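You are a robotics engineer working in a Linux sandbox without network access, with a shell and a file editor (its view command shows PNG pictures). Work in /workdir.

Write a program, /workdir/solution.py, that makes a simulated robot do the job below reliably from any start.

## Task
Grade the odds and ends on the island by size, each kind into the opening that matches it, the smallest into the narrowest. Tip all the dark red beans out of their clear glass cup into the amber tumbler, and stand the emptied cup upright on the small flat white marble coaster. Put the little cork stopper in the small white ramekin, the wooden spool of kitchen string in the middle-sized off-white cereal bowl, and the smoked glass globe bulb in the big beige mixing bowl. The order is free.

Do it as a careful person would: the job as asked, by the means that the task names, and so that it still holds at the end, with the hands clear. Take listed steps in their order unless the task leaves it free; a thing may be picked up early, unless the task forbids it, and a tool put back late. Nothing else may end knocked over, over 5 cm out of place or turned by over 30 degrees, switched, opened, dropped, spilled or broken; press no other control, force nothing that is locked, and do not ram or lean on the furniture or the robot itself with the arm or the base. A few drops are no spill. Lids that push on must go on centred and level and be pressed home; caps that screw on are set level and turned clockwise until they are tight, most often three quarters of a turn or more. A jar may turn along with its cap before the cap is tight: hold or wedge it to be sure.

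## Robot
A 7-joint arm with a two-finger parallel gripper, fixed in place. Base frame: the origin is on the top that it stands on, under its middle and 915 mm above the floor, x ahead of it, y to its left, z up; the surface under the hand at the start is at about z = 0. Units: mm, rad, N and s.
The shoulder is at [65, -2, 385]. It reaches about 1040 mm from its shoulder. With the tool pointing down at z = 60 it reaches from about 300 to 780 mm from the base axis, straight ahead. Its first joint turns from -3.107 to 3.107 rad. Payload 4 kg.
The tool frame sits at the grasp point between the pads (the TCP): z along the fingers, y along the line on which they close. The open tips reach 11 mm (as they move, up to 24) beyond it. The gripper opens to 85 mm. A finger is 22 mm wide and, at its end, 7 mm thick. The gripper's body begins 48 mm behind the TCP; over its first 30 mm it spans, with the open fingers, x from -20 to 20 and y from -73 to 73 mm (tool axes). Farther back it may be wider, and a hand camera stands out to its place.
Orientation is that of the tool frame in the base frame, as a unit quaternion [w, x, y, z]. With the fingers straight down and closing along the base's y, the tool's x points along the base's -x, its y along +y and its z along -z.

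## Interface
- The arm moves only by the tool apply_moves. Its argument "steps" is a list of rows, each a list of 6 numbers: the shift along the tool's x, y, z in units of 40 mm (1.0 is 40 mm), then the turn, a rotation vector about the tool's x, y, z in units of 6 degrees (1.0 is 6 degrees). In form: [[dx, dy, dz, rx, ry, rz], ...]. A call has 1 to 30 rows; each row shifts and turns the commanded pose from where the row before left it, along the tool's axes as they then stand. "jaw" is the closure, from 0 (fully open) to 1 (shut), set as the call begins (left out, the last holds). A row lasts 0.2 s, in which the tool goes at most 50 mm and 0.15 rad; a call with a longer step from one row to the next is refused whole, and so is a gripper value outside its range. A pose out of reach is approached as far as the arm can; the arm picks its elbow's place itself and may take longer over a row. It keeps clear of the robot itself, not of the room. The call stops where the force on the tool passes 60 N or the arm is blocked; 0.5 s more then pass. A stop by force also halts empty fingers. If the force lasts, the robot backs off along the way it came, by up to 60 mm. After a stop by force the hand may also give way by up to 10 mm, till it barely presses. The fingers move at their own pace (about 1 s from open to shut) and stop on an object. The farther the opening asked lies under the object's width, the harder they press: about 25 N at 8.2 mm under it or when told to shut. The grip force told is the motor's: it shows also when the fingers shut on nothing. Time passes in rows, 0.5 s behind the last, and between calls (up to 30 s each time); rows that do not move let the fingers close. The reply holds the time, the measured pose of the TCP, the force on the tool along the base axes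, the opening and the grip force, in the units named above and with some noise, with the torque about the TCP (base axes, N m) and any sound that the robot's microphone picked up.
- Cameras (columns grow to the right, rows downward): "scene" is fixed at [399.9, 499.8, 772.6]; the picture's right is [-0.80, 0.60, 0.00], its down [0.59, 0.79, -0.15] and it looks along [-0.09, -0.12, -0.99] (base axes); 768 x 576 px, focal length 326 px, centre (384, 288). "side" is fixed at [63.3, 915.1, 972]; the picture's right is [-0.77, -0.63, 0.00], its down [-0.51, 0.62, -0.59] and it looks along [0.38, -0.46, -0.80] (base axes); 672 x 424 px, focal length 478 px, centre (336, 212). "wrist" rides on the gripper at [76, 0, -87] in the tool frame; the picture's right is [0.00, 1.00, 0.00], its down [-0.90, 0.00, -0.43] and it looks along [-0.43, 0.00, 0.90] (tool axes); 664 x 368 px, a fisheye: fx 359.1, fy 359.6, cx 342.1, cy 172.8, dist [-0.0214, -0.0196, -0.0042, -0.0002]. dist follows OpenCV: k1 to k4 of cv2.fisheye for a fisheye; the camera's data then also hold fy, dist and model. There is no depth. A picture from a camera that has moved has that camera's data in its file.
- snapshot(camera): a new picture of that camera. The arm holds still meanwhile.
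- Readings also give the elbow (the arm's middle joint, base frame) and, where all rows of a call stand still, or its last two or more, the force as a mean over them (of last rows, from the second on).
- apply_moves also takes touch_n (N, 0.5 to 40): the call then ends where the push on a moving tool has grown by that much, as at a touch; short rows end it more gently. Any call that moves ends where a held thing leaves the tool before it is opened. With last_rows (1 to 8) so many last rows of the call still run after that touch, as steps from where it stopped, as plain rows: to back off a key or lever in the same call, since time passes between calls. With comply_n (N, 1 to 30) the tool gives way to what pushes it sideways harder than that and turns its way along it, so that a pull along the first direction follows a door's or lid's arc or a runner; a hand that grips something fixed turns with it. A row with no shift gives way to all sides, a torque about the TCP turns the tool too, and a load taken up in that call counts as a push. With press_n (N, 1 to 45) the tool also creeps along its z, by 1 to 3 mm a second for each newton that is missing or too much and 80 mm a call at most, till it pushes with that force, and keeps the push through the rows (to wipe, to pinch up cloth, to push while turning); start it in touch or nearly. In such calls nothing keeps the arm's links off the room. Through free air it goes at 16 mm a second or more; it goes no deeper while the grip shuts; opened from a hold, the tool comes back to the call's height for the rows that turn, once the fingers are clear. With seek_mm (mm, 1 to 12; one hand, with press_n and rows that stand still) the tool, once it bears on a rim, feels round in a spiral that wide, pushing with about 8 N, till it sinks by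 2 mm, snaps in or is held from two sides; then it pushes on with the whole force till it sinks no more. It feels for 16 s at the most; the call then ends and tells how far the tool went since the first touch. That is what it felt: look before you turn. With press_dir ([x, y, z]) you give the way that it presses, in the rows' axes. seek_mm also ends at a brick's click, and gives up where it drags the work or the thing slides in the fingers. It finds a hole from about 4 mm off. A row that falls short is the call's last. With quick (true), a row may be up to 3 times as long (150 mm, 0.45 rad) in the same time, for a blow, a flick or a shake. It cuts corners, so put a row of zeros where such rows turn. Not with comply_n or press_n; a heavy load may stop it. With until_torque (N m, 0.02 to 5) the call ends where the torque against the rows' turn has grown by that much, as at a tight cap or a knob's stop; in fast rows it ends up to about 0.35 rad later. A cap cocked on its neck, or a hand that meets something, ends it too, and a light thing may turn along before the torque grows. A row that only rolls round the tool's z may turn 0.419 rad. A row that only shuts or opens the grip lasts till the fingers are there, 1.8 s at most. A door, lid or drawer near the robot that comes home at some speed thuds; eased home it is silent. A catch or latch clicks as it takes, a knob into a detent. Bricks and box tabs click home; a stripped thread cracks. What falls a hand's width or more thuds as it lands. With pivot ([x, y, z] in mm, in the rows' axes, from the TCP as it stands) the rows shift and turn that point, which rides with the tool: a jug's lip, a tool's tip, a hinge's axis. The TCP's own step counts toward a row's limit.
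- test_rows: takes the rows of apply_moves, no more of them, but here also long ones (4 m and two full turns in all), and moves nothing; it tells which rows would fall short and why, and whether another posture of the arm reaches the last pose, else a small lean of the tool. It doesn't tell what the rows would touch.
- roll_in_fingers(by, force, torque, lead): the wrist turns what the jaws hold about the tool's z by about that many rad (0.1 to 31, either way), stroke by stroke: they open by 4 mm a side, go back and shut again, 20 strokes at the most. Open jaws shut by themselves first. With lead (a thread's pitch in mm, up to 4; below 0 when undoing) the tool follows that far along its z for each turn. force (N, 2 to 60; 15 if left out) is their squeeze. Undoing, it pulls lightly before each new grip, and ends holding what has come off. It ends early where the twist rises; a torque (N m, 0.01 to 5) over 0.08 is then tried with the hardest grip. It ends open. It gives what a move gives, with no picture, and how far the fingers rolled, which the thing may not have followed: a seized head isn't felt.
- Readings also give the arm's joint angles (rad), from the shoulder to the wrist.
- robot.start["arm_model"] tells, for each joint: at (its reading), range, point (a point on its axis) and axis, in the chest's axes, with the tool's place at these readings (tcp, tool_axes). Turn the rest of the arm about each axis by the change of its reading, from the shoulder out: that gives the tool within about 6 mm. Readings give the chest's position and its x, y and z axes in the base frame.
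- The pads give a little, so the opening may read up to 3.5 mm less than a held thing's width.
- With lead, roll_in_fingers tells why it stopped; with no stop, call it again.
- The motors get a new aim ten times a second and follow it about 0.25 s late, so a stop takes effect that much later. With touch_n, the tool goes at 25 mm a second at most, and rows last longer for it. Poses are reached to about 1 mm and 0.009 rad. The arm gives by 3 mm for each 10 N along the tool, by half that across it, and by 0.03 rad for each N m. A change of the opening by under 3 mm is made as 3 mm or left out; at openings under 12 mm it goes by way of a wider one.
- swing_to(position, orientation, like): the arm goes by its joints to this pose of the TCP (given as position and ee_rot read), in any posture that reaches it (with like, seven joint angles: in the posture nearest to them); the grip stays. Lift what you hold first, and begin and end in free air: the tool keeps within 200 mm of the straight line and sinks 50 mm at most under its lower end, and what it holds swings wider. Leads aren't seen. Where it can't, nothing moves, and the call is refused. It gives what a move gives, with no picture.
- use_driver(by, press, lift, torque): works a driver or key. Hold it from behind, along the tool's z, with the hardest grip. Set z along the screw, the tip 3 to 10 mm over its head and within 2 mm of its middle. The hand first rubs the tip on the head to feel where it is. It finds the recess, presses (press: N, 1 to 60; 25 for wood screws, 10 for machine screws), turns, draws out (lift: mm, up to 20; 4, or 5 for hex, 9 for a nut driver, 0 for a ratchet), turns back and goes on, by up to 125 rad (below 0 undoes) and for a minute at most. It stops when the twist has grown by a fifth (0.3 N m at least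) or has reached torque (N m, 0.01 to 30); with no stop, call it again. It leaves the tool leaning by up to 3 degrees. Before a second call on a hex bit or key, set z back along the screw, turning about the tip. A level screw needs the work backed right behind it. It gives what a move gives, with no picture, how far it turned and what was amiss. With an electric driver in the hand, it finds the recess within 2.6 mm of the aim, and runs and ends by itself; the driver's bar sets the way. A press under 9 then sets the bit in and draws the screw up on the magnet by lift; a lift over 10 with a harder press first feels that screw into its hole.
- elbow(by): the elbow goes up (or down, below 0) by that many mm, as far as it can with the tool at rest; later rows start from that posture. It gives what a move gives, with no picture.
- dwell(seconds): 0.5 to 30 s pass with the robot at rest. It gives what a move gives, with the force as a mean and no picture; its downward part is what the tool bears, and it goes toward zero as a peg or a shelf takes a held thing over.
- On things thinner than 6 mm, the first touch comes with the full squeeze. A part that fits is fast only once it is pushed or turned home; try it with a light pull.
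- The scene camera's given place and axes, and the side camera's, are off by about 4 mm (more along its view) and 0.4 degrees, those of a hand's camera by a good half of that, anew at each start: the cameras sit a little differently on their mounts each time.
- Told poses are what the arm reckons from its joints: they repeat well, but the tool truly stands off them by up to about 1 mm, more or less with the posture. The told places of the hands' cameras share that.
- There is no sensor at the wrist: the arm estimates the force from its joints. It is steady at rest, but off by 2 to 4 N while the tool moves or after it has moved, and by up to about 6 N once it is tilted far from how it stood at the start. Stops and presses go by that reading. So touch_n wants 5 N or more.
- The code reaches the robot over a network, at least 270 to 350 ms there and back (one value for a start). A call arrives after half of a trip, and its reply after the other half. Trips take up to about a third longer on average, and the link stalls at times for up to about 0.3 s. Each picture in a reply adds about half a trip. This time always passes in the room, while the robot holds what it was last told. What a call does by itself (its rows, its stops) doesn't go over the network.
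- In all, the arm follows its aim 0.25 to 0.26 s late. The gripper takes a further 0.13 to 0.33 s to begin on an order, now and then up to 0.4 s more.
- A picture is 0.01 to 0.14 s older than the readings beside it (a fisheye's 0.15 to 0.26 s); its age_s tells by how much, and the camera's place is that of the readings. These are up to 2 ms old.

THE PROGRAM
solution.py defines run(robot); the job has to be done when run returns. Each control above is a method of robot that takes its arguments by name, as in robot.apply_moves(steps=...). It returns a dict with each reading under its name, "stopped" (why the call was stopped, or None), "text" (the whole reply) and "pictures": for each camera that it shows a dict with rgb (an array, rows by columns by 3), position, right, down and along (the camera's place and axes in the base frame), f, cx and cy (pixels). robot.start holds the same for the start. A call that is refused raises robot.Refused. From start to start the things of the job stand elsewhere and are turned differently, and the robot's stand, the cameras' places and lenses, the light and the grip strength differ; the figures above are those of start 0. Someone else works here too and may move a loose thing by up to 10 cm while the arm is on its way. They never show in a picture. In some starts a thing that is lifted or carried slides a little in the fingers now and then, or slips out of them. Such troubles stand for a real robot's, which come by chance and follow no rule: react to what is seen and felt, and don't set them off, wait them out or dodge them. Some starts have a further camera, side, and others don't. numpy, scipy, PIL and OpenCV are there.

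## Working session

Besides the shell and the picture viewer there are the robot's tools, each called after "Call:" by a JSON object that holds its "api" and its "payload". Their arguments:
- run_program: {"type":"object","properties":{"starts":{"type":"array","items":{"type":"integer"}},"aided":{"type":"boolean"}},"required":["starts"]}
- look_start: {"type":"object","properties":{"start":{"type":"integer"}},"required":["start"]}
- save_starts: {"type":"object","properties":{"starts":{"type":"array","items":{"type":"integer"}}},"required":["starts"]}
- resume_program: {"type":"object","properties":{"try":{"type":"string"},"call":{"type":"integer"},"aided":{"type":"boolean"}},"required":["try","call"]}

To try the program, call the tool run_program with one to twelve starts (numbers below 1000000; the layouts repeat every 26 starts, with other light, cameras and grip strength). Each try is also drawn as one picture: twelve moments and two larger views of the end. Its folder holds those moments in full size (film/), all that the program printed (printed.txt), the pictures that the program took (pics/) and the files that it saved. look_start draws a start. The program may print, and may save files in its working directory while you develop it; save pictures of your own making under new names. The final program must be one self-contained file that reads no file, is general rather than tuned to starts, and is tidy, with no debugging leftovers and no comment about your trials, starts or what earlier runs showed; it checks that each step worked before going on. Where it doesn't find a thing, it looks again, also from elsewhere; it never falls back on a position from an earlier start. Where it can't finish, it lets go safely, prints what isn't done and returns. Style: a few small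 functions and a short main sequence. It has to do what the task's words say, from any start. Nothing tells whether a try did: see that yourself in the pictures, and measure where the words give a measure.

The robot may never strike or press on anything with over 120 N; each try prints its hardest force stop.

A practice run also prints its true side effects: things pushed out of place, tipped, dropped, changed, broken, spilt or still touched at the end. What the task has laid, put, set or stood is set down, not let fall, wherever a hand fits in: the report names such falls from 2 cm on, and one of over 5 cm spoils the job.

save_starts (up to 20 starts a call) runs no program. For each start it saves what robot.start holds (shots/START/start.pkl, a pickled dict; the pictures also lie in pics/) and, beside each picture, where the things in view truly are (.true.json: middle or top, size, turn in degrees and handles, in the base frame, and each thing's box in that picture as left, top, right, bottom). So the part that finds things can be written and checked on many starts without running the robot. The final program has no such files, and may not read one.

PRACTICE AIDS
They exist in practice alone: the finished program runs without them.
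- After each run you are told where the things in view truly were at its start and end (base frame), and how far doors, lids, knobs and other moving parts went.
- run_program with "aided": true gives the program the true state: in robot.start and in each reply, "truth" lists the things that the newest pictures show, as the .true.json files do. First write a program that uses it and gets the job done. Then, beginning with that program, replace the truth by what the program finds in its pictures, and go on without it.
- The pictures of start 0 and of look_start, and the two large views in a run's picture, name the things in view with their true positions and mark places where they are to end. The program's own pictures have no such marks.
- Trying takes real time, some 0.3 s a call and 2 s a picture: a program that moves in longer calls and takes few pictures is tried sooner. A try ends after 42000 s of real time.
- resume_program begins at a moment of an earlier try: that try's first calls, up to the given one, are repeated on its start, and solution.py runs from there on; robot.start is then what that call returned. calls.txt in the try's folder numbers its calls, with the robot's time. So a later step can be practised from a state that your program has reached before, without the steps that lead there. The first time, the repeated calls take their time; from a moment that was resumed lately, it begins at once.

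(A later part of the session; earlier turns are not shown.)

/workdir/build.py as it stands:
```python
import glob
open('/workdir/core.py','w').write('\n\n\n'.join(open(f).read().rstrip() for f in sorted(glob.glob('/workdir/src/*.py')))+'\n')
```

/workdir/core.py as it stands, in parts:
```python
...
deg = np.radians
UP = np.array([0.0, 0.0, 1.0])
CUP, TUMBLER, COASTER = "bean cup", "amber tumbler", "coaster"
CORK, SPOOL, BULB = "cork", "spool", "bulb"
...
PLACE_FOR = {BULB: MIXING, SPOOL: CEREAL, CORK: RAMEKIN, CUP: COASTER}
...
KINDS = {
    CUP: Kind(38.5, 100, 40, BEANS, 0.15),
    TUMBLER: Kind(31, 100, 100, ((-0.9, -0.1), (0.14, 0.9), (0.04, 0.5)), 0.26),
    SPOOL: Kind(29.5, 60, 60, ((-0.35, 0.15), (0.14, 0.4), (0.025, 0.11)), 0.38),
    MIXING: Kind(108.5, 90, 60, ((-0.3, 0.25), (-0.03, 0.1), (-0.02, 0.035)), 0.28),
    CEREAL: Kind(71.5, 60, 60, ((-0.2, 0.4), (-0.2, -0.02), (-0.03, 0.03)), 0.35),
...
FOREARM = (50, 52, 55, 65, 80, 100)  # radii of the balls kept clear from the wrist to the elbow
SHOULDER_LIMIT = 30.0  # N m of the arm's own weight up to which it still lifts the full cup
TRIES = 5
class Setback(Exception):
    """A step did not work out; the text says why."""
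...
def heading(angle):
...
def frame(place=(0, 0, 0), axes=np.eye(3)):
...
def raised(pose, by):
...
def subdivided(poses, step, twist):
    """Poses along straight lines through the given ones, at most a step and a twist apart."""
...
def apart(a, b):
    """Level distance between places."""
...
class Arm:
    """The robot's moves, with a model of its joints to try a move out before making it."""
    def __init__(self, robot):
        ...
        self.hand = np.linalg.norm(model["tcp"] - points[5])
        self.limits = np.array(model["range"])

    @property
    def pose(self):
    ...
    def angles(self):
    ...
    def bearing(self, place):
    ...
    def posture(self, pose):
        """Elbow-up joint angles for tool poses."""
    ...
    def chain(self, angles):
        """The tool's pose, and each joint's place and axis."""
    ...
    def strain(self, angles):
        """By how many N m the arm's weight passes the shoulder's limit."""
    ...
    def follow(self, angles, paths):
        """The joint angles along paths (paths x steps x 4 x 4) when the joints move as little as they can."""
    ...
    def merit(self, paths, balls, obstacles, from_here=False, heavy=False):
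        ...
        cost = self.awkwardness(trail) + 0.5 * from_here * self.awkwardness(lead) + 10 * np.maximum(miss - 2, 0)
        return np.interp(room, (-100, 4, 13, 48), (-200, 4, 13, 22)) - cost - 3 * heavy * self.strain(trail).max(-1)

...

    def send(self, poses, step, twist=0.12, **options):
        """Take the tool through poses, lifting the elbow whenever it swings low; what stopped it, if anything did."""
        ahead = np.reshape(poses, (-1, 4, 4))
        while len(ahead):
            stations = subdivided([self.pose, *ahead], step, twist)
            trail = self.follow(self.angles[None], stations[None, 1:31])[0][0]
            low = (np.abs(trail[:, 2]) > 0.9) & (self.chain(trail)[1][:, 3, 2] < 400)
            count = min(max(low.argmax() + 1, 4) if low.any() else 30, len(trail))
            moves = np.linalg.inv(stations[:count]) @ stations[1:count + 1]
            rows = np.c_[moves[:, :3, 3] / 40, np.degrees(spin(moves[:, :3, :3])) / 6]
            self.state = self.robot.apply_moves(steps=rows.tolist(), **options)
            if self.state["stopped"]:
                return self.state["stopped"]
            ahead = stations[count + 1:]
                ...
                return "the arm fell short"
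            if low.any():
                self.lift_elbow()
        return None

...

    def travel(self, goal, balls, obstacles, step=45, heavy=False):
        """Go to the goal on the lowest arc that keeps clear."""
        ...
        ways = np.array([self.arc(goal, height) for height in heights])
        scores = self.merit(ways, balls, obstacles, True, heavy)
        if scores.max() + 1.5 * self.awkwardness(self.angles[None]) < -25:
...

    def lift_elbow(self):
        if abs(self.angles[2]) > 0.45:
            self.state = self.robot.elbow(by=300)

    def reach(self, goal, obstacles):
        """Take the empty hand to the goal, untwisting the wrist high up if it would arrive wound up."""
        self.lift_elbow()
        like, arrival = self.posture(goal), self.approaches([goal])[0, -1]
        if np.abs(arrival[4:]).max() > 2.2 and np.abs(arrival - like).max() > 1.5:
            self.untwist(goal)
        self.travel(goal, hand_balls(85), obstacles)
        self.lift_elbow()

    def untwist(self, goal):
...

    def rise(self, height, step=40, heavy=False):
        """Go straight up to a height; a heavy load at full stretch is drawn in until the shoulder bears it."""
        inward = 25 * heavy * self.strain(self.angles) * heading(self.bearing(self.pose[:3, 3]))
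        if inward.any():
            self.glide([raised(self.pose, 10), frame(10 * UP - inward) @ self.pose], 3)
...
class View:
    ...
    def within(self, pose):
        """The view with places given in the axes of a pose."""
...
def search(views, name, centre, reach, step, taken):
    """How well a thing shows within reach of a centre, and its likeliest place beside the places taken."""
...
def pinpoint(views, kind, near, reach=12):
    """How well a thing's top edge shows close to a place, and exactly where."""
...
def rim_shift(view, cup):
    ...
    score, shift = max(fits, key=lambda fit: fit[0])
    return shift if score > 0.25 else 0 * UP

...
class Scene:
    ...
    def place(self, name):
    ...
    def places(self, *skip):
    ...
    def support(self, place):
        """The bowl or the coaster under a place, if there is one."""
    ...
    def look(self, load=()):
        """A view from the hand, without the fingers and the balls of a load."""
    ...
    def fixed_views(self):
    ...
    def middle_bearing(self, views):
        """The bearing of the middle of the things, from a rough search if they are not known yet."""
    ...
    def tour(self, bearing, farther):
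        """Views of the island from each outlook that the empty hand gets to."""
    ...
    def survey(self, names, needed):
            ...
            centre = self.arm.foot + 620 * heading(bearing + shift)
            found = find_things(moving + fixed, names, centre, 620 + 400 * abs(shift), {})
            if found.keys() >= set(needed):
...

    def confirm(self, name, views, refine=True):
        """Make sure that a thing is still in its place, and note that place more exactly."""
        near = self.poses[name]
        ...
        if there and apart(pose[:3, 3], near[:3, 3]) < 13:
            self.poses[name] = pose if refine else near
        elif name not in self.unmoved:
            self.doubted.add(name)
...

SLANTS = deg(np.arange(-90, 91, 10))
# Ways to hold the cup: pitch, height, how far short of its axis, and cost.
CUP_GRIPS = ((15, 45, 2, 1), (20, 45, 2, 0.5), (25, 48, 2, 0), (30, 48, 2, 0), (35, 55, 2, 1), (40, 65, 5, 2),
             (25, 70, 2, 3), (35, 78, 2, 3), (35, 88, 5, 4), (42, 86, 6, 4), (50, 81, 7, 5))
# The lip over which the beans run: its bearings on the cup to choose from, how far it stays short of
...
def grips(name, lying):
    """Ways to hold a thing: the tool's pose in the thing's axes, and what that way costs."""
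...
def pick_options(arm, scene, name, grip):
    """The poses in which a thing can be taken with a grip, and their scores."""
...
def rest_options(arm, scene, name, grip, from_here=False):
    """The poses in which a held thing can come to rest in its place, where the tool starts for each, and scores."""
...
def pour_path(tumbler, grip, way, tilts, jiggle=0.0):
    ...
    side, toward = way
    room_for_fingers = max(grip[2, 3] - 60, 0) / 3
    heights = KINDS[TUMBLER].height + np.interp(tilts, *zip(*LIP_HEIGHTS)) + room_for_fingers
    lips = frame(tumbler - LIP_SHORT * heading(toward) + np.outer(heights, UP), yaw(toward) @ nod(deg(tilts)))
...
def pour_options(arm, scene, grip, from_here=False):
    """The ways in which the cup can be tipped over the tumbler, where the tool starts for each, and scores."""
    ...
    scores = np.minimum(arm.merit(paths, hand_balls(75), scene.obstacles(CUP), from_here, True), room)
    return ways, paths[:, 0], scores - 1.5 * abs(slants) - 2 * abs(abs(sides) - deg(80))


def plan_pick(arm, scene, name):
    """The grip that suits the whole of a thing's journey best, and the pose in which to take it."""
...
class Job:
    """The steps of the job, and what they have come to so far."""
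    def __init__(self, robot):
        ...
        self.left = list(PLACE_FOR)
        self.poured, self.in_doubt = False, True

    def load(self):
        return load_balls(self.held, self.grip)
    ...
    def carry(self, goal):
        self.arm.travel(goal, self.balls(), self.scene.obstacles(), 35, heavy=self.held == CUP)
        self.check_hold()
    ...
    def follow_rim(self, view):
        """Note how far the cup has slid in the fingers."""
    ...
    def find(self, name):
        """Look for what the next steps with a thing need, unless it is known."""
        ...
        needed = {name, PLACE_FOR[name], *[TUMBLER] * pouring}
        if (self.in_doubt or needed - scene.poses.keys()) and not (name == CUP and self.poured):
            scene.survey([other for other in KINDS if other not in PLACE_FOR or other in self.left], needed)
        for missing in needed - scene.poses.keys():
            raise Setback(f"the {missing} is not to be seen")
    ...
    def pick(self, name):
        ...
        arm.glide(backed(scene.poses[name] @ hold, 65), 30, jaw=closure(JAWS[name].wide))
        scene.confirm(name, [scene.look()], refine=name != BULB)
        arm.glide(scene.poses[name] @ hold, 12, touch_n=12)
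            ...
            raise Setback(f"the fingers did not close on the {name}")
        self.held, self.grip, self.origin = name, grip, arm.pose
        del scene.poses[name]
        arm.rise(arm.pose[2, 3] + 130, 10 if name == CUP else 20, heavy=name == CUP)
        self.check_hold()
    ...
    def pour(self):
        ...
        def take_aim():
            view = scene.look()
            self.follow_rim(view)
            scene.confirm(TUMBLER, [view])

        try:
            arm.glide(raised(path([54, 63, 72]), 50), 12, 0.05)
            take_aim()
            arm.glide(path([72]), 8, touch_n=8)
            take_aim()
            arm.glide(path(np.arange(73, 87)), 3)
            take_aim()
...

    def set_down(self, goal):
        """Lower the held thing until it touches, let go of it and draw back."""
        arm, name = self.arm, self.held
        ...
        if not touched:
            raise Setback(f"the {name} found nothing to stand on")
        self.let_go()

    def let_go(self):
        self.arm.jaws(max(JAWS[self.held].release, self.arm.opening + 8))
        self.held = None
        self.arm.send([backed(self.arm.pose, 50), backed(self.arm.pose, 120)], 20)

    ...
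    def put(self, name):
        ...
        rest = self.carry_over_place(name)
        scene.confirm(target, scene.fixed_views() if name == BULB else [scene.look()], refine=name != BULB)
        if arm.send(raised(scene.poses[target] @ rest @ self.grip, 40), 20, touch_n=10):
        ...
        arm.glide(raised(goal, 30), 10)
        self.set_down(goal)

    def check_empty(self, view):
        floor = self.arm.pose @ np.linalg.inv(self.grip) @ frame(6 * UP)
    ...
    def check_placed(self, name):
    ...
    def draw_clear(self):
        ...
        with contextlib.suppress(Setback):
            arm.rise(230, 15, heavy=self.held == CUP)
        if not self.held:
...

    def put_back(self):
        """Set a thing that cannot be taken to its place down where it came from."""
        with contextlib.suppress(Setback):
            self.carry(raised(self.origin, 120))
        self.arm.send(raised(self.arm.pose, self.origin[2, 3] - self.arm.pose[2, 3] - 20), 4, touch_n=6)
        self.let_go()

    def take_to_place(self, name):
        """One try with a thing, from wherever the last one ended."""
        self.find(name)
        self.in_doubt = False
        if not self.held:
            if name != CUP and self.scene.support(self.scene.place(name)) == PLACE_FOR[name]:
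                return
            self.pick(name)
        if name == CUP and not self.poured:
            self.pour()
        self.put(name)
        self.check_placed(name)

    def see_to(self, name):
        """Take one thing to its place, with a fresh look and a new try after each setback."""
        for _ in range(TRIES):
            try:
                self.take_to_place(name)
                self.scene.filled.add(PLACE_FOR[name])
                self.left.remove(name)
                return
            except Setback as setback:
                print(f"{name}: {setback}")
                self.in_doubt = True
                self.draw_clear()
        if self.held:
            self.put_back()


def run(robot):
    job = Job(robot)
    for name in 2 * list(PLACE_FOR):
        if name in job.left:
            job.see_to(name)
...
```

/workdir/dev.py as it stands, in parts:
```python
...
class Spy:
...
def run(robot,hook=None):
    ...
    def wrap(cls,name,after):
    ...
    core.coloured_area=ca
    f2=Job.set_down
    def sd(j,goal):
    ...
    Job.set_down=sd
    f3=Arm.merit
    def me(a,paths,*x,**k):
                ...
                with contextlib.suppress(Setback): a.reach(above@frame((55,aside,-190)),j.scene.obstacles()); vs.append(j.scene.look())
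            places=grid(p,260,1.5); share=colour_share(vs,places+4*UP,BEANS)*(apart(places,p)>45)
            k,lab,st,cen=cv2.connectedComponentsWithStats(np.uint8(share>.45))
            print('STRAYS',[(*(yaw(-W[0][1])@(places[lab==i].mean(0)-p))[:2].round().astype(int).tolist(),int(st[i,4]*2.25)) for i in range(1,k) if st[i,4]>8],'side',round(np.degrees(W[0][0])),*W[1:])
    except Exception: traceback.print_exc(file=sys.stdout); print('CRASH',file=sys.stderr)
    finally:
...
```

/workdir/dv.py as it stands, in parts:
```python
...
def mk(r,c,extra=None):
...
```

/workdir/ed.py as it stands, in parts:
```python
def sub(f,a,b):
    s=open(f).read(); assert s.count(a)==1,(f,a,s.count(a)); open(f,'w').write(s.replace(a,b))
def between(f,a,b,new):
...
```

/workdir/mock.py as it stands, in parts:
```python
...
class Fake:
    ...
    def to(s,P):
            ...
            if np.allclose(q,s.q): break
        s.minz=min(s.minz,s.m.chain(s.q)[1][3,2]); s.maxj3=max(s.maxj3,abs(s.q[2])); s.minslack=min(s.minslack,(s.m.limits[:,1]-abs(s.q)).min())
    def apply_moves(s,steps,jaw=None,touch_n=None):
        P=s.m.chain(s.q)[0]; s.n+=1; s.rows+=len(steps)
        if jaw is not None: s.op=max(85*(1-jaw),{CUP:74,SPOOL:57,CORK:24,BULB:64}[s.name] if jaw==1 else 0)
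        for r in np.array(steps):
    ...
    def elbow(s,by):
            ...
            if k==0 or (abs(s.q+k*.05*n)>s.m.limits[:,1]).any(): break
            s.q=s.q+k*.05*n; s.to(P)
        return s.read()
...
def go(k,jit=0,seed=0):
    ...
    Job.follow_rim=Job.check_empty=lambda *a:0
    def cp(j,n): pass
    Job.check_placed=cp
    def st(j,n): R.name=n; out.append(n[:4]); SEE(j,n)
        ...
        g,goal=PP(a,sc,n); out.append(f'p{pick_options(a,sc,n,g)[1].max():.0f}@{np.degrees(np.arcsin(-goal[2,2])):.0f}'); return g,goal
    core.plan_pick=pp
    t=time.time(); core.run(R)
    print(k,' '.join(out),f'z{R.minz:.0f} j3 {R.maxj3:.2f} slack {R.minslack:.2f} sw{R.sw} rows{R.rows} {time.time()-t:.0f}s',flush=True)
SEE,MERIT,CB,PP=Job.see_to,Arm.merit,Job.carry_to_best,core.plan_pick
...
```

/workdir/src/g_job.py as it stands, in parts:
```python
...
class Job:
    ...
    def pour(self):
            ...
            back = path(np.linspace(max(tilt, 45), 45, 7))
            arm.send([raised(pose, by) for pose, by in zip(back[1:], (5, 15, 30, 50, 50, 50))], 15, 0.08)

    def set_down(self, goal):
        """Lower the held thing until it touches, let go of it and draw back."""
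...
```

```bash
cd /workdir && cp -r src src_v2 && python - <<'E'
from ed import *
A,B,C,D,E_,F,G=['src/'+f+'.py' for f in('a_head','b_geom','c_arm','d_sight','e_scene','f_plans','g_job')]
sub(A,"SHOULDER_LIMIT = 30.0  # N m of the arm's own weight up to which it still lifts the full cup","SHOULDER_LIMIT = 30.4  # N m of the arm's own weight up to which it lifts the full cup with ease")
open(B,'a').write('''

def beyond(shift, slack):
    """The part of a shift that is more than the slack."""
    return shift * max(1 - slack / (np.linalg.norm(shift) + 1e-9), 0)
''')
# arm
sub(C,"        self.limits = np.array(model[\"range\"])\n","        self.limits = np.array(model[\"range\"])\n        self.laden = False\n")
sub(C,"cost - 3 * heavy *","cost - 5 * heavy *")
between(C,"    def send(","            moves = np.linalg.inv",'''    def send(self, poses, step, twist=0.12, **options):
        """Take the tool through poses; what stopped it, if anything did.

        On the way the elbow is lifted where it swings low, and dropped where that eases the laden shoulder.
        """
        ahead = np.reshape(poses, (-1, 4, 4))
        while len(ahead):
            stations = subdivided([self.pose, *ahead], step, twist)
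            trail = self.follow(self.angles[None], stations[None, 1:31])[0][0]
            low = (np.abs(trail[:, 2]) > 0.9) & (self.chain(trail)[1][:, 3, 2] < 400)
            amiss = low | (self.needs_easing(trail) & ("touch_n" not in options))
            count = min(max(amiss.argmax() + 1, 4) if amiss.any() else 30, len(trail))
''')
sub(C,'''            if low.any():
                self.lift_elbow()
''','''            if low[:count].any():
                self.lift_elbow()
            elif amiss.any():
                self.ease_shoulder()
''')
sub(C,"def travel(self, goal, balls, obstacles, step=45, heavy=False):","def travel(self, goal, balls, obstacles, step=45):")
sub(C,"obstacles, True, heavy)","obstacles, True, self.laden)")
between(C,"    def lift_elbow(","    def reach(",'''    def lift_elbow(self):
        if abs(self.angles[2]) > 0.45 and not (self.laden and self.strain(self.posture(self.pose)) > 0):
            self.state = self.robot.elbow(by=300)

    def needs_easing(self, angles):
        return (self.strain(angles) > 0.25) & (np.abs(angles[..., 2]) < 0.8) & self.laden

    def ease_shoulder(self):
        for _ in range(3):
            if self.needs_easing(self.angles):
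                self.state = self.robot.elbow(by=-20)

''')
between(C,"    def rise(","        if inward.any",'''    def rise(self, height, step=40):
        """Go straight up to a height; a load at full stretch is drawn in until the shoulder bears it."""
        self.ease_shoulder()
        inward = min(25 * self.laden * self.strain(self.angles), 35) * heading(self.bearing(self.pose[:3, 3]))
''')
# sight, scene
sub(D,"return shift if score > 0.25 else 0 * UP","return beyond(shift, 2) if score > 0.25 else 0 * UP")
sub(E_,'''    def confirm(self, name, views, refine=True):
        """Make sure that a thing is still in its place, and note that place more exactly."""''','''    def confirm(self, name, views, slack=0):
        """Make sure that a thing is still in its place, and correct that place by what is more than the slack."""''')
sub(E_,"            self.poses[name] = pose if refine else near\n","""            shift = beyond((pose - near)[:3, 3], slack)
            self.poses[name] = frame(near[:3, 3] + shift, pose[:3, :3]) if shift.any() else near
""")
sub(E_,"620 + 400 * abs(shift), {})","620 + 400 * abs(shift), self.places(*names))")
# plans
sub(F,"""             (25, 70, 2, 3), (35, 78, 2, 3), (35, 88, 5, 4), (42, 86, 6, 4), (50, 81, 7, 5))""","""             (35, 88, 5, 4), (42, 86, 6, 4), (50, 81, 7, 5))""")
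sub(F,"SLANTS = deg(np.arange(-90, 91, 10))\n","SLANTS = deg(np.arange(-90, 91, 10))\nROOM_ENOUGH = 0  # the score under which the cup is rather set down and taken with another grip\n")
sub(F,"""    room_for_fingers = max(grip[2, 3] - 60, 0) / 3
""","")
sub(F," + room_for_fingers","")
sub(F,"""    return ways, paths[:, 0], scores - 1.5 * abs(slants) - 2 * abs(abs(sides) - deg(80))
""","""    swivel = max(grip[2, 3] - 45, 0) ** 2 / 50 * (0.3 + np.cos(sides))  # held high, the cup may turn in the fingers
    return ways, paths[:, 0], scores - 1.5 * abs(slants) - 2 * abs(abs(sides) - deg(80)) - swivel
""")
between(F,"def plan_pick",None,'''def plan_pick(arm, scene, name, pouring, may_regrip):
    """The grip that suits the whole of a thing's journey best, or else a part of it, and where to take it."""
    ways, costs = zip(*grips(name, name in scene.lying))
    goals, scores = map(np.array, zip(*(pick_options(arm, scene, name, grip) for grip in ways)))
    picks, rests = scores.max(1), [rest_options(arm, scene, name, grip)[2].max() for grip in ways]
    journeys = [(picks, rests)]
    if pouring:
        pours = [pour_options(arm, scene, grip)[2].max() for grip in ways]
        journeys = [(picks, pours, rests)] + [(picks, pours), (picks, rests)] * may_regrip
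    stages = next((stages for stages in journeys if np.min(stages, 0).max() > ROOM_ENOUGH), journeys[0])
    worth = np.min(stages, 0) + 0.3 * np.mean(stages, 0) - costs
    best = worth.argmax()
    if worth[best] < -20:
        raise Setback(f"there is no room to handle the {name}")
    return ways[best], goals[best, scores[best].argmax()]
''')
# job
sub(G,"        self.poured, self.in_doubt = False, True\n","        self.poured, self.may_regrip, self.in_doubt = False, True, True\n")
sub(G,"    def load(self):","""    def note_held(self, name):
        self.held, self.arm.laden = name, name == CUP

    def load(self):""")
sub(G,", 35, heavy=self.held == CUP)",", 35)")
between(G,"        if (self.in_doubt or needed","        for missing in",'''        if self.in_doubt or needed - scene.poses.keys():
            done = (PLACE_FOR.keys() - self.left) | ({TUMBLER} if self.poured else set())
            scene.survey([other for other in KINDS if other not in done], needed)
''')
sub(G,"plan_pick(arm, scene, name)","plan_pick(arm, scene, name, name == CUP and not self.poured, self.may_regrip)")
sub(G,"scene.confirm(name, [scene.look()], refine=name != BULB)","scene.confirm(name, [scene.look()], slack=15 * (name == BULB))")
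sub(G,"else [scene.look()], refine=name != BULB)","else [scene.look()], slack=15 * (name == BULB))")
sub(G,"        self.held, self.grip, self.origin = name, grip, arm.pose\n","        self.note_held(name)\n        self.grip, self.origin = grip, arm.pose\n")
sub(G,"10 if name == CUP else 20, heavy=name == CUP)","10 if name == CUP else 20)")
sub(G,"scene.confirm(TUMBLER, [view])","scene.confirm(TUMBLER, [view], slack=3)")
sub(G,"""touch_n=8)
            take_aim()
""","""touch_n=8)
""")
sub(G,'''    def set_down(self, goal):
        """Lower the held thing until it touches, let go of it and draw back."""''','''    def set_down(self, goal):
        """Lower the held thing until it touches."""''')
sub(G,'''found nothing to stand on")
        self.let_go()
''','''found nothing to stand on")
''')
sub(G,"""        self.held = None
        self.arm.send(""","""        self.note_held(None)
        self.arm.send(""")
sub(G,"""            self.follow_rim(view)
            self.check_empty(view)
""","""            self.follow_rim(view)
            if self.poured:
                self.check_empty(view)
""")
sub(G,"        self.set_down(goal)\n","        self.set_down(goal)\n        self.let_go()\n")
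sub(G,"                self.held = None\n","                self.note_held(None)\n")
sub(G,"arm.rise(230, 15, heavy=self.held == CUP)","arm.rise(230, 15)")
between(G,"    def put_back(","    def see_to(",'''    def put_back(self):
        """Set the held thing down where it came from."""
        arm = self.arm
        with contextlib.suppress(Setback):
            self.carry(raised(self.origin, 120))
        with contextlib.suppress(Setback):
            self.set_down(raised(arm.pose, self.origin[2, 3] - arm.pose[2, 3]))
        self.scene.poses[self.held] = frame((arm.pose @ np.linalg.inv(self.grip))[:3, 3])
        self.let_go()

    def needs_regrip(self, options):
        return self.may_regrip and options[2].max() < ROOM_ENOUGH - 3

    def empty_cup(self):
        """Pour the beans out; where there is little room, change the grip before or after."""
        if not self.poured and self.needs_regrip(pour_options(self.arm, self.scene, self.grip)):
            self.put(CUP)
            self.may_regrip = False
            self.check_placed(CUP)
            self.pick(CUP)
        if not self.poured:
            self.pour()
        if self.needs_regrip(rest_options(self.arm, self.scene, CUP, self.grip)):
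            self.put_back()
            self.may_regrip = False
            self.pick(CUP)

    def take_to_place(self, name):
        """One try with a thing, from wherever the last one ended."""
        self.find(name)
        self.in_doubt = False
        if not self.held:
            if name != CUP and self.scene.support(self.scene.place(name)) == PLACE_FOR[name]:
                return
            self.pick(name)
        if name == CUP:
            self.empty_cup()
        self.put(name)
        self.check_placed(name)

''')
# dev tools
between('dev.py',"    f2=Job.set_down","    f3=Arm.merit","    wrap(Job,'set_down',lambda j,r,goal: print(' touch',spy.n,(j.arm.pose-goal)[:3,3],j.arm.opening))\n")
sub('dev.py',"*(apart(places,p)>45)","*(apart(places,p)>33)\n            for v in vs: share=share*(apart(places+(v.pose[:3,3]-places)*100/v.pose[2,3],p)>34)")
sub('dev.py',"    except Exception: traceback","            if getattr(hook,'tour',0): j.scene.tour(j.scene.middle_bearing([]),0); j.scene.fixed_views()\n    except Exception: traceback")
between('mock.py',"    def pp(","    core.plan_pick","    def pp(a,sc,n,*x):\n        g,goal=PP(a,sc,n,*x); out.append(f'p{pick_options(a,sc,n,g)[1].max():.0f}@{np.degrees(np.arcsin(min(1,-goal[2,2]))):.0f}'); return g,goal\n")
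sub('mock.py',"def cp(j,n): pass","def cp(j,n):\n        if n==CUP: j.scene.poses[CUP]=frame(j.scene.place(COASTER)+8*UP)")
between('mock.py',"        P=s.m.chain(s.q)[0]\n        for _ in range(60)","            s.q=s.q+k*.05*n","""        P,pl,_=s.m.chain(s.q); z0=pl[3,2]; s.el+=by<0
        for _ in range(60):
            pose,pl,li=s.m.chain(s.q); J=np.concatenate([np.cross(li,pose[:3,3]-pl)/300,li],-1).T; n=np.linalg.svd(J)[2][-1]
            z=np.array([s.m.chain(s.q+k*.05*n)[1][3,2] for k in(-1,0,1)]); k=np.argmax(z*by)-1
            if k==0 or (abs(s.q+k*.05*n)>s.m.limits[:,1]).any() or abs(z[1]-z0)>abs(by): break
""")
sub('mock.py',"s.sw=0\n","s.sw=0; s.el=0; s.st=0\n")
sub('mock.py',"        s.minz=min(","        s.st=max(s.st,s.m.strain(s.q)*(s.op==74 and s.name==CUP))\n        s.minz=min(")
sub('mock.py',"sw{R.sw}","sw{R.sw} el{R.el} st{R.st:.1f}")
E
python build.py; (python mock.py "range(0,13)" > m1.txt 2>&1 &) ; python mock.py "range(13,26)" > m2.txt 2>&1; sleep 10; cat m1.txt m2.txt | sed 's/bulb.*bean//' | cut -c1-250
```

```text
0  p21@35 11 11 | 4 5 | z351 j3 1.02 slack 0.42 sw1 el3 st1.4 rows738 6s
1  p16@20 15 15 | 16 16 | z382 j3 0.90 slack 0.38 sw1 el0 st0.0 rows790 6s
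2  p21@30 15 15 | 20 20 | z412 j3 0.79 slack 0.34 sw1 el0 st0.0 rows774 6s
3  p19@30 15 15 | 21 21 | z420 j3 0.86 slack 0.26 sw1 el0 st0.0 rows842 6s
4  p21@30 15 15 | 22 22 | z389 j3 1.00 slack 0.43 sw1 el0 st0.0 rows812 6s
5  p16@20 12 12 | 17 17 | z372 j3 0.82 slack 0.28 sw1 el0 st0.0 rows800 6s
6  p21@30 15 15 | 20 20 | z368 j3 0.90 slack 0.40 sw1 el0 st0.0 rows828 6s
7  p21@30 15 15 | 22 22 | z391 j3 0.95 slack 0.27 sw1 el0 st0.0 rows806 6s
8  p16@20 11 11 | 17 17 | z385 j3 0.92 slack 0.18 sw1 el0 st0.0 rows803 6s
9  p21@30 15 15 | 15 12 | z339 j3 1.08 slack 0.00 sw1 el3 st0.9 rows778 6s
10  p21@30 15 15 | 22 22 | z424 j3 0.85 slack 0.40 sw1 el0 st0.0 rows771 6s
11  p20@30 14 14 | 21 21 | z412 j3 0.86 slack 0.20 sw1 el0 st0.0 rows792 6s
12  p10@15 10 10 | 12 12 | z295 j3 0.90 slack 0.19 sw1 el0 st0.0 rows823 6s
13  p21@30 15 15 | 22 22 | z417 j3 0.78 slack 0.14 sw1 el0 st0.0 rows773 6s
14  p13@15 7 7 | 15 16 | z360 j3 0.90 slack 0.09 sw1 el0 st0.0 rows823 6s
15  p18@30 15 15 | 13 20 | z326 j3 0.78 slack 0.32 sw1 el0 st0.0 rows800 6s
16  p20@30 14 14 | 21 21 | z375 j3 1.25 slack 0.25 sw1 el0 st0.0 rows785 6s
17  p19@30 12 12 | 19 21 | z373 j3 0.99 slack 0.26 sw1 el1 st0.5 rows773 6s
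18  p21@30 13 13 | 22 22 | z399 j3 0.94 slack 0.36 sw1 el0 st0.0 rows790 6s
19  p14@30 14 15 | 17 17 | z332 j3 1.28 slack 0.00 sw1 el2 st0.7 rows790 6s
20  p22@40 3 4 | 6 6 | z410 j3 0.84 slack 0.39 sw1 el1 st0.4 rows805 6s
21  p6@25 12 14 | 16 16 | z291 j3 1.26 slack 0.40 sw1 el2 st1.7 rows809 6s
22  p13@15 10 9 | 14 14 | z293 j3 1.08 slack 0.41 sw1 el0 st0.1 rows804 6s
23  p12@25 12 12 | 19 19 | z353 j3 0.93 slack 0.32 sw1 el0 st0.0 rows806 6s
24  p7@50 22 22 | p22@30 15 15 | 22 22 | z406 j3 0.95 slack 0.37 sw1 el2 st0.9 rows858 7s
25  p21@30 15 15 | 22 22 | z411 j3 0.70 slack 0.34 sw1 el0 st0.0 rows779 5s
```

```bash
cd /workdir && python - <<'E'
from ed import *
G='src/g_job.py'
sub(G,"name, name == CUP\n\n    def load","name, name == CUP and not self.poured\n\n    def load")
sub(G,"(5, 15, 30, 50, 50, 50))], 15, 0.08)\n","(5, 15, 30, 50, 50, 50))], 15, 0.08)\n        arm.laden = False\n")
E
python build.py; python mock.py "[0,9,19]" | sed 's/bulb.*bean//'
cat > solution.py <<'E'
import sys
sys.path.insert(0,'/workdir')
import dev,core
def hook(spy):
    if abs(spy.T[core.CUP]['centre'][0]-654)<2: core.ROOM_ENOUGH=7
hook.tour=1
def run(robot): dev.run(robot,hook)
E
```

```text
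0  p21@35 11 11 | 4 4 | z359 j3 1.00 slack 0.42 sw1 el0 st1.6 rows757 6s
9  p21@30 15 15 | 15 15 | z352 j3 0.94 slack 0.39 sw1 el0 st1.4 rows798 6s
19  p14@30 14 15 | 17 17 | z359 j3 1.28 slack 0.19 sw1 el0 st0.8 rows790 6s
```

Call:
{"api": "run_program", "payload": {"starts": [154,142,125,150], "aided": true}}

```text
start 154: the program ran to its end; ended at 407 s after 184 calls; force stops 0; side effects: none; picture: runs/028_start154/film.png
truly, at the start (base frame, mm): bean cup middle [731.0, 603.0, 50.0], turned 154.0 degrees; amber tumbler middle [638.0, 532.0, 50.0], turned -77.0 degrees; marble coaster middle [854.0, 365.0, 4.0], turned -101.0 degrees; cork stopper middle [610.0, 433.0, 17.0], turned 6.0 degrees; ramekin middle [564.0, 161.0, 20.0], turned 154.0 degrees; kitchen string spool middle [547.0, 344.0, 30.0], turned 153.0 degrees; cereal bowl middle [467.0, 59.0, 30.0], turned 46.0 degrees; smoked globe bulb middle [292.0, 602.0, 44.0], turned -33.0 degrees; mixing bowl middle [325.0, 256.0, 45.0], turned -43.0 degrees; slotted wooden block middle [94.0, 310.0, 85.0], turned -43.0 degrees
truly, at the end (base frame, mm): bean cup middle [855.0, 366.0, 58.0], turned 137.0 degrees; amber tumbler middle [638.0, 532.0, 50.0], turned -77.0 degrees; marble coaster middle [854.0, 365.0, 4.0], turned -101.0 degrees; cork stopper middle [564.0, 161.0, 24.0], turned -5.0 degrees; ramekin middle [564.0, 161.0, 20.0], turned 154.0 degrees; kitchen string spool middle [466.0, 58.0, 37.0], turned 126.0 degrees; cereal bowl middle [467.0, 59.0, 30.0], turned 46.0 degrees; smoked globe bulb middle [341.0, 254.0, 51.0], turned 46.0 degrees; mixing bowl middle [325.0, 256.0, 45.0], turned -43.0 degrees
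truly, parts that move: baking cabinet right drawer slides from 0 (shut) to 460 (open) mm: 0 at the start, 0 to 0 on the way, 0 at the end

start 142: the program ran to its end; ended at 451 s after 199 calls; force stops 0; side effects: none; picture: runs/028_start142/film.png
truly, at the start (base frame, mm): bean cup middle [493.0, 457.0, 50.0], turned 4.0 degrees; amber tumbler middle [846.0, 512.0, 50.0], turned -20.0 degrees; marble coaster middle [709.0, 618.0, 4.0], turned -31.0 degrees; cork stopper middle [617.0, 438.0, 17.0], turned -44.0 degrees; ramekin middle [555.0, 294.0, 20.0], turned 50.0 degrees; kitchen string spool middle [355.0, 503.0, 30.0], turned -155.0 degrees; cereal bowl middle [426.0, 63.0, 30.0], turned 120.0 degrees; smoked globe bulb middle [273.0, 662.0, 44.0], turned -31.0 degrees; mixing bowl middle [319.0, 318.0, 45.0], turned -41.0 degrees; slotted wooden block middle [86.0, 363.0, 85.0], turned -41.0 degrees
truly, at the end (base frame, mm): bean cup middle [712.0, 622.0, 58.0], turned 71.0 degrees; amber tumbler middle [846.0, 512.0, 50.0], turned -20.0 degrees; marble coaster middle [709.0, 618.0, 4.0], turned -31.0 degrees; cork stopper middle [555.0, 293.0, 24.0], turned -132.0 degrees; ramekin middle [555.0, 294.0, 20.0], turned 50.0 degrees; kitchen string spool middle [426.0, 63.0, 37.0], turned 167.0 degrees; cereal bowl middle [426.0, 63.0, 30.0], turned 120.0 degrees; smoked globe bulb middle [329.0, 313.0, 51.0], turned 11.0 degrees; mixing bowl middle [319.0, 318.0, 45.0], turned -41.0 degrees
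truly, parts that move: baking cabinet right drawer slides from 0 (shut) to 460 (open) mm: 0 at the start, 0 to 0 on the way, 0 at the end

start 125: the program ran to its end; ended at 405 s after 180 calls; force stops 0; side effects: none; picture: runs/028_start125/film.png
truly, at the start (base frame, mm): bean cup middle [637.0, 785.0, 50.0], turned 43.0 degrees; amber tumbler middle [599.0, 353.0, 50.0], turned -35.0 degrees; marble coaster middle [567.0, 661.0, 4.0], turned 79.0 degrees; cork stopper middle [677.0, 393.0, 17.0], turned 129.0 degrees; ramekin middle [558.0, 240.0, 20.0], turned -39.0 degrees; kitchen string spool middle [474.0, 455.0, 30.0], turned -24.0 degrees; cereal bowl middle [437.0, 124.0, 30.0], turned -121.0 degrees; smoked globe bulb middle [230.0, 684.0, 44.0], turned -31.0 degrees; mixing bowl middle [310.0, 312.0, 45.0], turned 42.0 degrees
truly, at the end (base frame, mm): bean cup middle [570.0, 664.0, 58.0], turned 44.0 degrees; amber tumbler middle [590.0, 408.0, 50.0], turned -35.0 degrees; marble coaster middle [567.0, 661.0, 4.0], turned 79.0 degrees; cork stopper middle [559.0, 242.0, 24.0], turned 90.0 degrees; ramekin middle [558.0, 240.0, 20.0], turned -39.0 degrees; kitchen string spool middle [436.0, 125.0, 37.0], turned -50.0 degrees; cereal bowl middle [437.0, 124.0, 30.0], turned -121.0 degrees; smoked globe bulb middle [325.0, 316.0, 51.0], turned 52.0 degrees; mixing bowl middle [310.0, 312.0, 45.0], turned 42.0 degrees
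truly, parts that move: baking cabinet right drawer slides from 0 (shut) to 460 (open) mm: 0 at the start, 0 to 0 on the way, 0 at the end

start 150: the program ran to its end; ended at 1968 s after 857 calls; force stops 0; side effects: none; picture: runs/028_start150/film.png
truly, at the start (base frame, mm): bean cup middle [654.0, 470.0, 50.0], turned -77.0 degrees; amber tumbler middle [758.0, 384.0, 50.0], turned 140.0 degrees; marble coaster middle [825.0, 491.0, 4.0], turned 48.0 degrees; cork stopper middle [370.0, 491.0, 17.0], turned 84.0 degrees; ramekin middle [649.0, 135.0, 20.0], turned -54.0 degrees; kitchen string spool middle [558.0, 619.0, 30.0], turned 76.0 degrees; cereal bowl middle [496.0, 49.0, 30.0], turned 164.0 degrees; smoked globe bulb middle [322.0, 616.0, 44.0], turned -39.0 degrees; mixing bowl middle [341.0, 247.0, 45.0], turned 37.0 degrees
truly, at the end (base frame, mm): bean cup middle [658.0, 474.0, 50.0], turned -84.0 degrees; amber tumbler middle [758.0, 384.0, 50.0], turned 140.0 degrees; marble coaster middle [825.0, 491.0, 4.0], turned 48.0 degrees; cork stopper middle [650.0, 135.0, 18.0], turned -75.0 degrees; ramekin middle [649.0, 135.0, 20.0], turned -54.0 degrees; kitchen string spool middle [495.0, 49.0, 37.0], turned -22.0 degrees; cereal bowl middle [496.0, 49.0, 30.0], turned 164.0 degrees; smoked globe bulb middle [357.0, 242.0, 51.0], turned 44.0 degrees; mixing bowl middle [341.0, 247.0, 45.0], turned 37.0 degrees
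```

```bash
cd /workdir && python lg.py 028 | sed 's/S9.*cork✓//' && python last.py 028
```

```text
125 2 73.9 «STOP 95 stopped in row 4: the arm was blocked; the commanded pose is now the measured one [629.3, 776.7, 48.3] [1.3, 4.2, -0.7]» «bean cup: a move was cut short (stopped in row 4: the arm was blocked; the commanded pose is now the measured one)» 73.9 «STOP 99 stopped in row 4: the arm was blocked; the commanded pose is now the measured one [622.7, 770.4, 48.7] [1.6, 2.2, -1.2]» «STOP 100 stopped in row 4: the arm was blocked; the commanded pose is now the measured one [597.0, 750.2, 73.9] [3.0, 3.1, -3.4]» «bean cup: a move was cut short (stopped in row 4: the arm was blocked; the commanded pose is now the measured one)» 73.9 «bean cup: the amber tumbler is not where it was» 73.9 P t6/74.5 bean✓4 «elbow 300 []» «STRAYS [(-159, 53, 74)] side 42 [-1. -0. -1.]» «end 403.0 1097»
142 1 74.8>74.8@20 «STOP 100 stopped in row 7: the arm was blocked; the commanded pose is now the measured one [832.6, 526.9, 177.7] [2.3, -0.5, -3.4]» «bean cup: a move was cut short (stopped in row 7: the arm was blocked; the commanded pose is now the measured one)» 74.8 «bean cup: the amber tumbler is not where it was» 74.3 rim[0.0, 0.0, 0.0] rim[0.0, 0.0, 0.0] P t5/74.1 bean✓5 «elbow 341 []» «STRAYS [] side 78 [-3. -3. -2.]» «end 448.8 1208»
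150 1 74.5>74.5@30 rim[0.0, -0.0, 0.0] rim[0.0, -0.0, 0.0] P t0/73.6 «bean cup: the bean cup is not where it was» S5:3 «bean cup: the bean cup is not to be seen» S5:3 «bean cup: the bean cup is not to be seen» S5:3 «bean cup: the bean cup is not to be seen» S5:3 «bean cup: the bean cup is not to be seen» S5:3 «bean cup: the bean cup is not to be seen» S5:3 «bean cup: the bean cup is not to be seen» S5:3 «bean cup: the bean cup is not to be seen» S5:3 «bean cup: the bean cup is not to be seen» S5:3 «bean cup: the bean cup is not to be seen» «not done: the bean cup is not in its place (coaster)» «elbow 394 []» «STRAYS [] side -42 [ 2.  1. -1.]» «end 1965.8 5173»
154 0 76.6>76.6@50 «bean cup: the coaster is not where it was» 76.6 t-2/76.6 bean✓3 74.2>74.2@30 rim[-0.0, -0.0, 0.0] P rim[0.0, -0.0, 0.0] t2/74.2 bean✓1 «elbow 414 []» «STRAYS [] side -42 [-2.  4.  2.]» «end 405.6 1104»
```

```bash
cd /workdir && cat > st.py <<'E'
import pickle,numpy as np,sys,core
from core import *
np.set_printoptions(precision=2,suppress=True,linewidth=200); core.SHOULDER_LIMIT=0
b,s=sys.argv[1].split('_')
class R: start=pickle.load(open(f'shots/{int(s)%26}/start.pkl','rb'))
a=Arm(R)
for n,k,r in pickle.load(open(f'runs/{b}_start{s}/moves.pkl','rb')):
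    if int(sys.argv[2])<=n<=int(sys.argv[3]):
        c=[t for t in r.get('truth',[]) if t['name']=='bean cup']
        print(n,k[:5],r['t'],np.round(r['position']).astype(int),np.array(r['joint angles']),f"{float(a.strain(np.array(r['joint angles']))):.1f}",r['force'][2],c and c[0]['tilt'],'!' if r['stopped'] else '')
E
grep MOVED runs/028_start125/log.txt; python st.py 028_125 91 103; echo; python st.py 028_142 93 125; python sv.py 6 280 "028_142:take_aim" "028_150:^1[23]. pick" "028_154:^(9.|1[01].) put"
```

```text
  MOVED amber tumbler [599.0, 353.0, 50.0] [590.0, 408.0, 50.0] 0 tcp [672.2, 381.0, 98.9]
  MOVED amber tumbler [590.0, 408.0, 50.0] [584.0, 411.0, 53.0] 7 tcp [675.8, 389.7, 33.3]
  MOVED amber tumbler [586.0, 410.0, 52.0] [590.0, 408.0, 50.0] 0 tcp [675.1, 389.9, 162.6]
91 elbow 195.5 [634 784  48] [ 0.86  1.74 -0.67  0.29  1.38  0.16 -0.7 ] 32.2 2.3 0 
92 elbow 197.4 [634 784  48] [ 0.83  1.79 -1.1   0.29  1.84  0.23 -0.73] 32.0 2.5 0 
93 apply 199.2 [632 782  49] [ 0.82  1.77 -1.08  0.32  1.86  0.24 -0.78] 32.0 0.3 0 
94 apply 200.8 [630 779  49] [ 0.8   1.76 -1.04  0.38  1.93  0.25 -0.89] 31.8 -2.6 1 
95 apply 203.0 [629 777  48] [ 0.79  1.75 -1.    0.41  2.    0.23 -0.99] 31.7 -0.7 0 !
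96 apply 204.1 [629 777  48] [ 0.79  1.75 -1.    0.41  2.    0.23 -0.99] 31.7 -0.7 0 
97 apply 205.8 [627 774  49] [ 0.78  1.74 -1.    0.44  2.02  0.25 -1.02] 31.6 -2.5 1 
98 apply 207.5 [625 772  49] [ 0.77  1.73 -0.99  0.47  2.05  0.25 -1.06] 31.5 -2.6 1 
99 apply 209.8 [623 770  49] [ 0.76  1.72 -0.98  0.51  2.18  0.26 -1.2 ] 31.4 -1.2 0 !
100 apply 212.4 [597 750  74] [ 0.69  1.61 -1.02  0.71  1.95  0.41 -1.01] 30.6 -3.4 7 !
101 apply 214.5 [604 756 103] [ 0.69  1.58 -1.02  0.7   1.92  0.41 -0.98] 30.8 -2.8 5 
102 apply 217.2 [603 754 105] [ 0.68  1.57 -1.01  0.72  1.93  0.41 -1.  ] 30.7 -1.4 5 
103 apply 218.9 [601 752 113] [ 0.67  1.55 -1.01  0.75  1.94  0.42 -1.02] 30.6 -4.9 5 

93 apply 206.2 [490 458 175] [ 1.52  1.39  0.64  0.98  0.54  1.3  -2.1 ] 25.4 -2.0 0 
94 elbow 208.4 [490 457 174] [ 1.36  1.33  0.23  0.96  0.93  1.45 -2.27] 26.2 -2.3 0 
95 apply 212.0 [777 574 187] [ 0.84  1.27  0.14  0.81  1.11  0.33 -2.23] 30.8 -3.3 41 
96 elbow 214.4 [778 573 187] [ 0.65  1.32 -0.44  0.8   1.71  0.57 -2.34] 31.0 -3.5 41 
97 elbow 216.1 [777 573 187] [ 0.58  1.37 -0.72  0.79  1.93  0.69 -2.29] 30.8 -3.5 41 
98 elbow 217.6 [777 573 187] [ 0.54  1.42 -0.92  0.79  2.07  0.78 -2.24] 30.7 -4.0 41 
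99 apply 218.7 [807 582 189] [ 0.52  1.46 -0.94  0.67  2.01  0.63 -2.13] 31.5 -3.4 45 
100 apply 221.9 [833 527 178] [ 0.44  1.42 -0.77  0.81  2.13  0.56 -1.74] 30.9 -3.4 12 !
101 apply 222.9 [834 527 183] [ 0.44  1.41 -0.77  0.81  2.13  0.56 -1.74] 30.9 -3.6 12 
102 elbow 224.4 [834 527 183] [ 0.41  1.45 -0.92  0.81  2.21  0.62 -1.67] 30.8 -3.4 12 
103 apply 227.7 [826 522 194] [ 0.39  1.42 -0.92  0.88  2.23  0.64 -1.7 ] 30.3 -3.6 12 
104 apply 229.2 [826 522 230] [ 0.39  1.36 -0.93  0.89  2.15  0.66 -1.64] 30.2 -3.9 12 
105 apply 232.6 [885 445 187] [ 0.3   1.38 -0.6   0.93  2.6   0.43 -1.25] 30.4 -3.6 45 
106 apply 235.6 [883 444 191] [ 0.42  1.36 -0.42  0.93  2.52  0.56 -1.04] 30.7 -4.1 65 
107 elbow 237.4 [883 445 191] [ 0.42  1.36 -0.43  0.93  2.52  0.56 -1.03] 30.7 -4.2 65 
108 elbow 238.9 [884 445 191] [ 0.36  1.4  -0.6   0.92  2.57  0.62 -0.9 ] 30.5 -3.7 66 
109 apply 240.4 [883 447 189] [ 0.4   1.42 -0.58  0.91  2.56  0.67 -0.81] 30.6 -3.5 72 
111 apply 244.3 [882 446 140] [ 0.41  1.51 -0.56  0.85  2.63  0.68 -0.89] 30.7 -2.6 72 
112 apply 246.0 [880 446 141] [ 0.43  1.51 -0.54  0.85  2.64  0.72 -0.86] 30.7 -2.5 76 
113 elbow 247.5 [880 445 140] [ 0.37  1.56 -0.73  0.85  2.73  0.76 -0.73] 30.5 -3.6 76 
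114 apply 250.4 [878 452 144] [ 0.43  1.57 -0.66  0.81  2.71  0.81 -0.63] 30.7 -3.5 86 
115 elbow 252.0 [878 452 143] [ 0.38  1.63 -0.88  0.8   2.83  0.85 -0.5 ] 30.5 -3.7 86 
117 apply 254.9 [883 446 155] [ 0.32  1.57 -0.9   0.86  2.75  0.76 -0.63] 30.4 -3.3 73 
118 apply 256.6 [885 444 187] [ 0.25  1.51 -0.99  0.92  2.67  0.67 -0.7 ] 30.1 -3.1 59 
119 apply 258.3 [885 444 187] [ 0.18  1.52 -1.07  0.92  2.61  0.55 -0.78] 29.8 -3.5 45 
120 apply 259.3 [884 444 188] [ 0.18  1.52 -1.07  0.92  2.61  0.55 -0.78] 29.9 -3.6 45 
121 apply 260.8 [885 445 230] [ 0.18  1.45 -1.08  0.94  2.49  0.55 -0.68] 29.8 -3.5 46 
122 apply 264.3 [635 639 247] [ 0.52  1.4  -1.38  1.03  2.1   1.05 -1.19] 28.3 -4.7 18 
124 apply 267.2 [755 453 246] [ 0.08  1.39 -1.42  1.23  2.03  0.9  -0.98] 26.3 -2.5 18 
9
```

View /workdir/v/a.png

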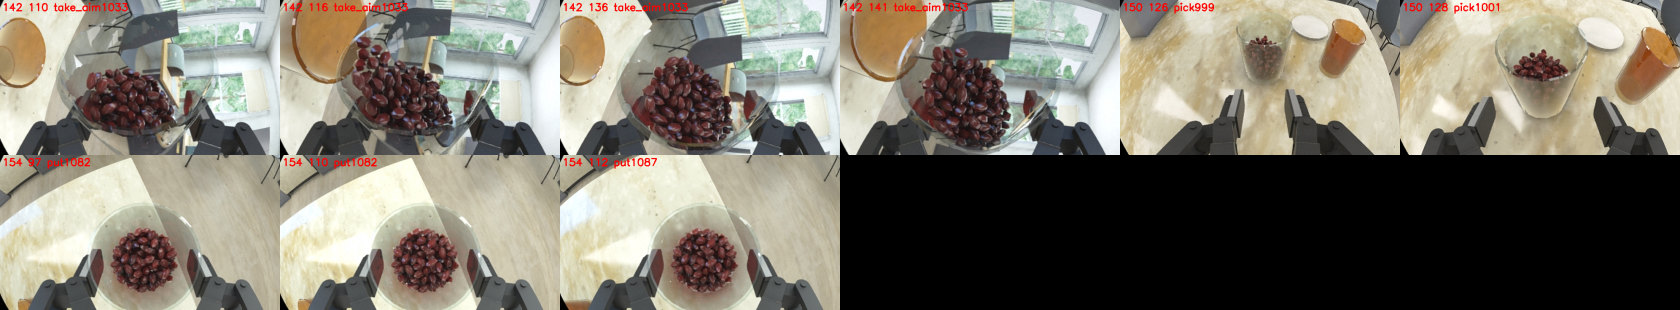

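```bash
cd /workdir && cat > e25.py <<'E'
from e14 import *
np.set_printoptions(precision=1,suppress=True,linewidth=220)
def world(S,upto):
    T={}
    for n,c,r in S[:upto+1]:
        for t in r['truth']: T[t['name']]=t
    W=from_truth(T.values(),{}); return {n:W[n][:3,3]*(1,1,0) for n in KINDS if n in W}
if __name__=='__main__':
  for run in('028_start150','028_start154','028_start142','028_start125'):
    S=load(run); idx=[i for i,(n,c,r) in enumerate(S) if 'tour' in n][-10:]; V=[mk(S[i][2],'wrist') for i in idx]; F=[mk(r,c) for n,c,r in S[idx[-1]+1:]]; P=world(S,len(S))
    tk={n:P[n] for n in(TUMBLER,)}
    for z in(0,8):
        VV=[v.within(frame(z*UP)) for v in V+F]
        s,p=search(VV,CUP,np.array([550,380,0]),620,3,tk); s2,p2=search(VV,CUP,np.array([550,380,0]),620,3,tk|{SPOOL:P[CUP]})
        print(run,z,round(s,3),round(apart(p,P[CUP])),'false',round(s2,3),p2,'pin',round(pinpoint(VV[:10],KINDS[CUP],P[CUP])[0],2),round(pinpoint(VV[:10],KINDS[CUP],p2)[0],2))
    for i,(n,c,r) in enumerate(S):
        if 'take_aim' in n or ('pick' in n and int(n.split()[0])>100):
            name=TUMBLER if 'aim' in n else CUP; P=world(S,i); v=mk(r,c); s,p=pinpoint([v],KINDS[name],P[name],14); s2,p2=search([v],name,p,115,2,{k:P[k] for k in P if k not in(name,CUP,COASTER)})
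            print('  ',n,round(s,2),round(apart(p,P[name])),round(s2,2),round(apart(p2,p)))
E
python e25.py
```

```text
028_start150 0 0.071 446 false 0.071 [510.5  53.3   0. ] pin 0.4 0.38
028_start150 8 0.062 347 false 0.062 [373.5 275.1   0. ] pin 0.29 0.37
   110 pick999 0.0 76 0.04 103
   112 pick1001 0.0 75 0.05 81
   126 pick999 0.38 1 0.32 1
   128 pick1001 0.41 2 0.34 0
   134 take_aim1033 0.7 1 0.54 0
   137 take_aim1033 0.62 2 0.46 1
   156 pick999 0.44 0 0.08 71
028_start154 0 0.06 4 false 0.057 [480.7  50.3   0. ] pin 0.35 0.37
028_start154 8 0.062 3 false 0.055 [480.9  52.5   0. ] pin 0.37 0.35
   119 pick999 0.33 7 0.2 3
   121 pick1001 0.4 5 0.25 0
   127 take_aim1033 0.69 6 0.38 1
   130 take_aim1033 0.54 6 0.3 2
028_start142 0 0.09 609 false 0.09 [442.   76.1   0. ] pin 0.28 0.5
028_start142 8 0.086 610 false 0.086 [442.3  74.3   0. ] pin 0.33 0.48
   110 take_aim1033 0.78 5 0.66 0
   116 take_aim1033 0.45 6 0.34 2
   136 take_aim1033 0.77 5 0.63 1
   141 take_aim1033 0.6 7 0.45 1
028_start125 0 0.076 540 false 0.076 [453.9 136.7   0. ] pin 0.33 0.47
028_start125 8 0.069 1 false 0.068 [454.1 136.8   0. ] pin 0.39 0.43
   108 take_aim1033 0.35 5 0.04 2
   124 take_aim1033 0.72 1 0.49 0
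   127 take_aim1033 0.48 1 0.27 1
```

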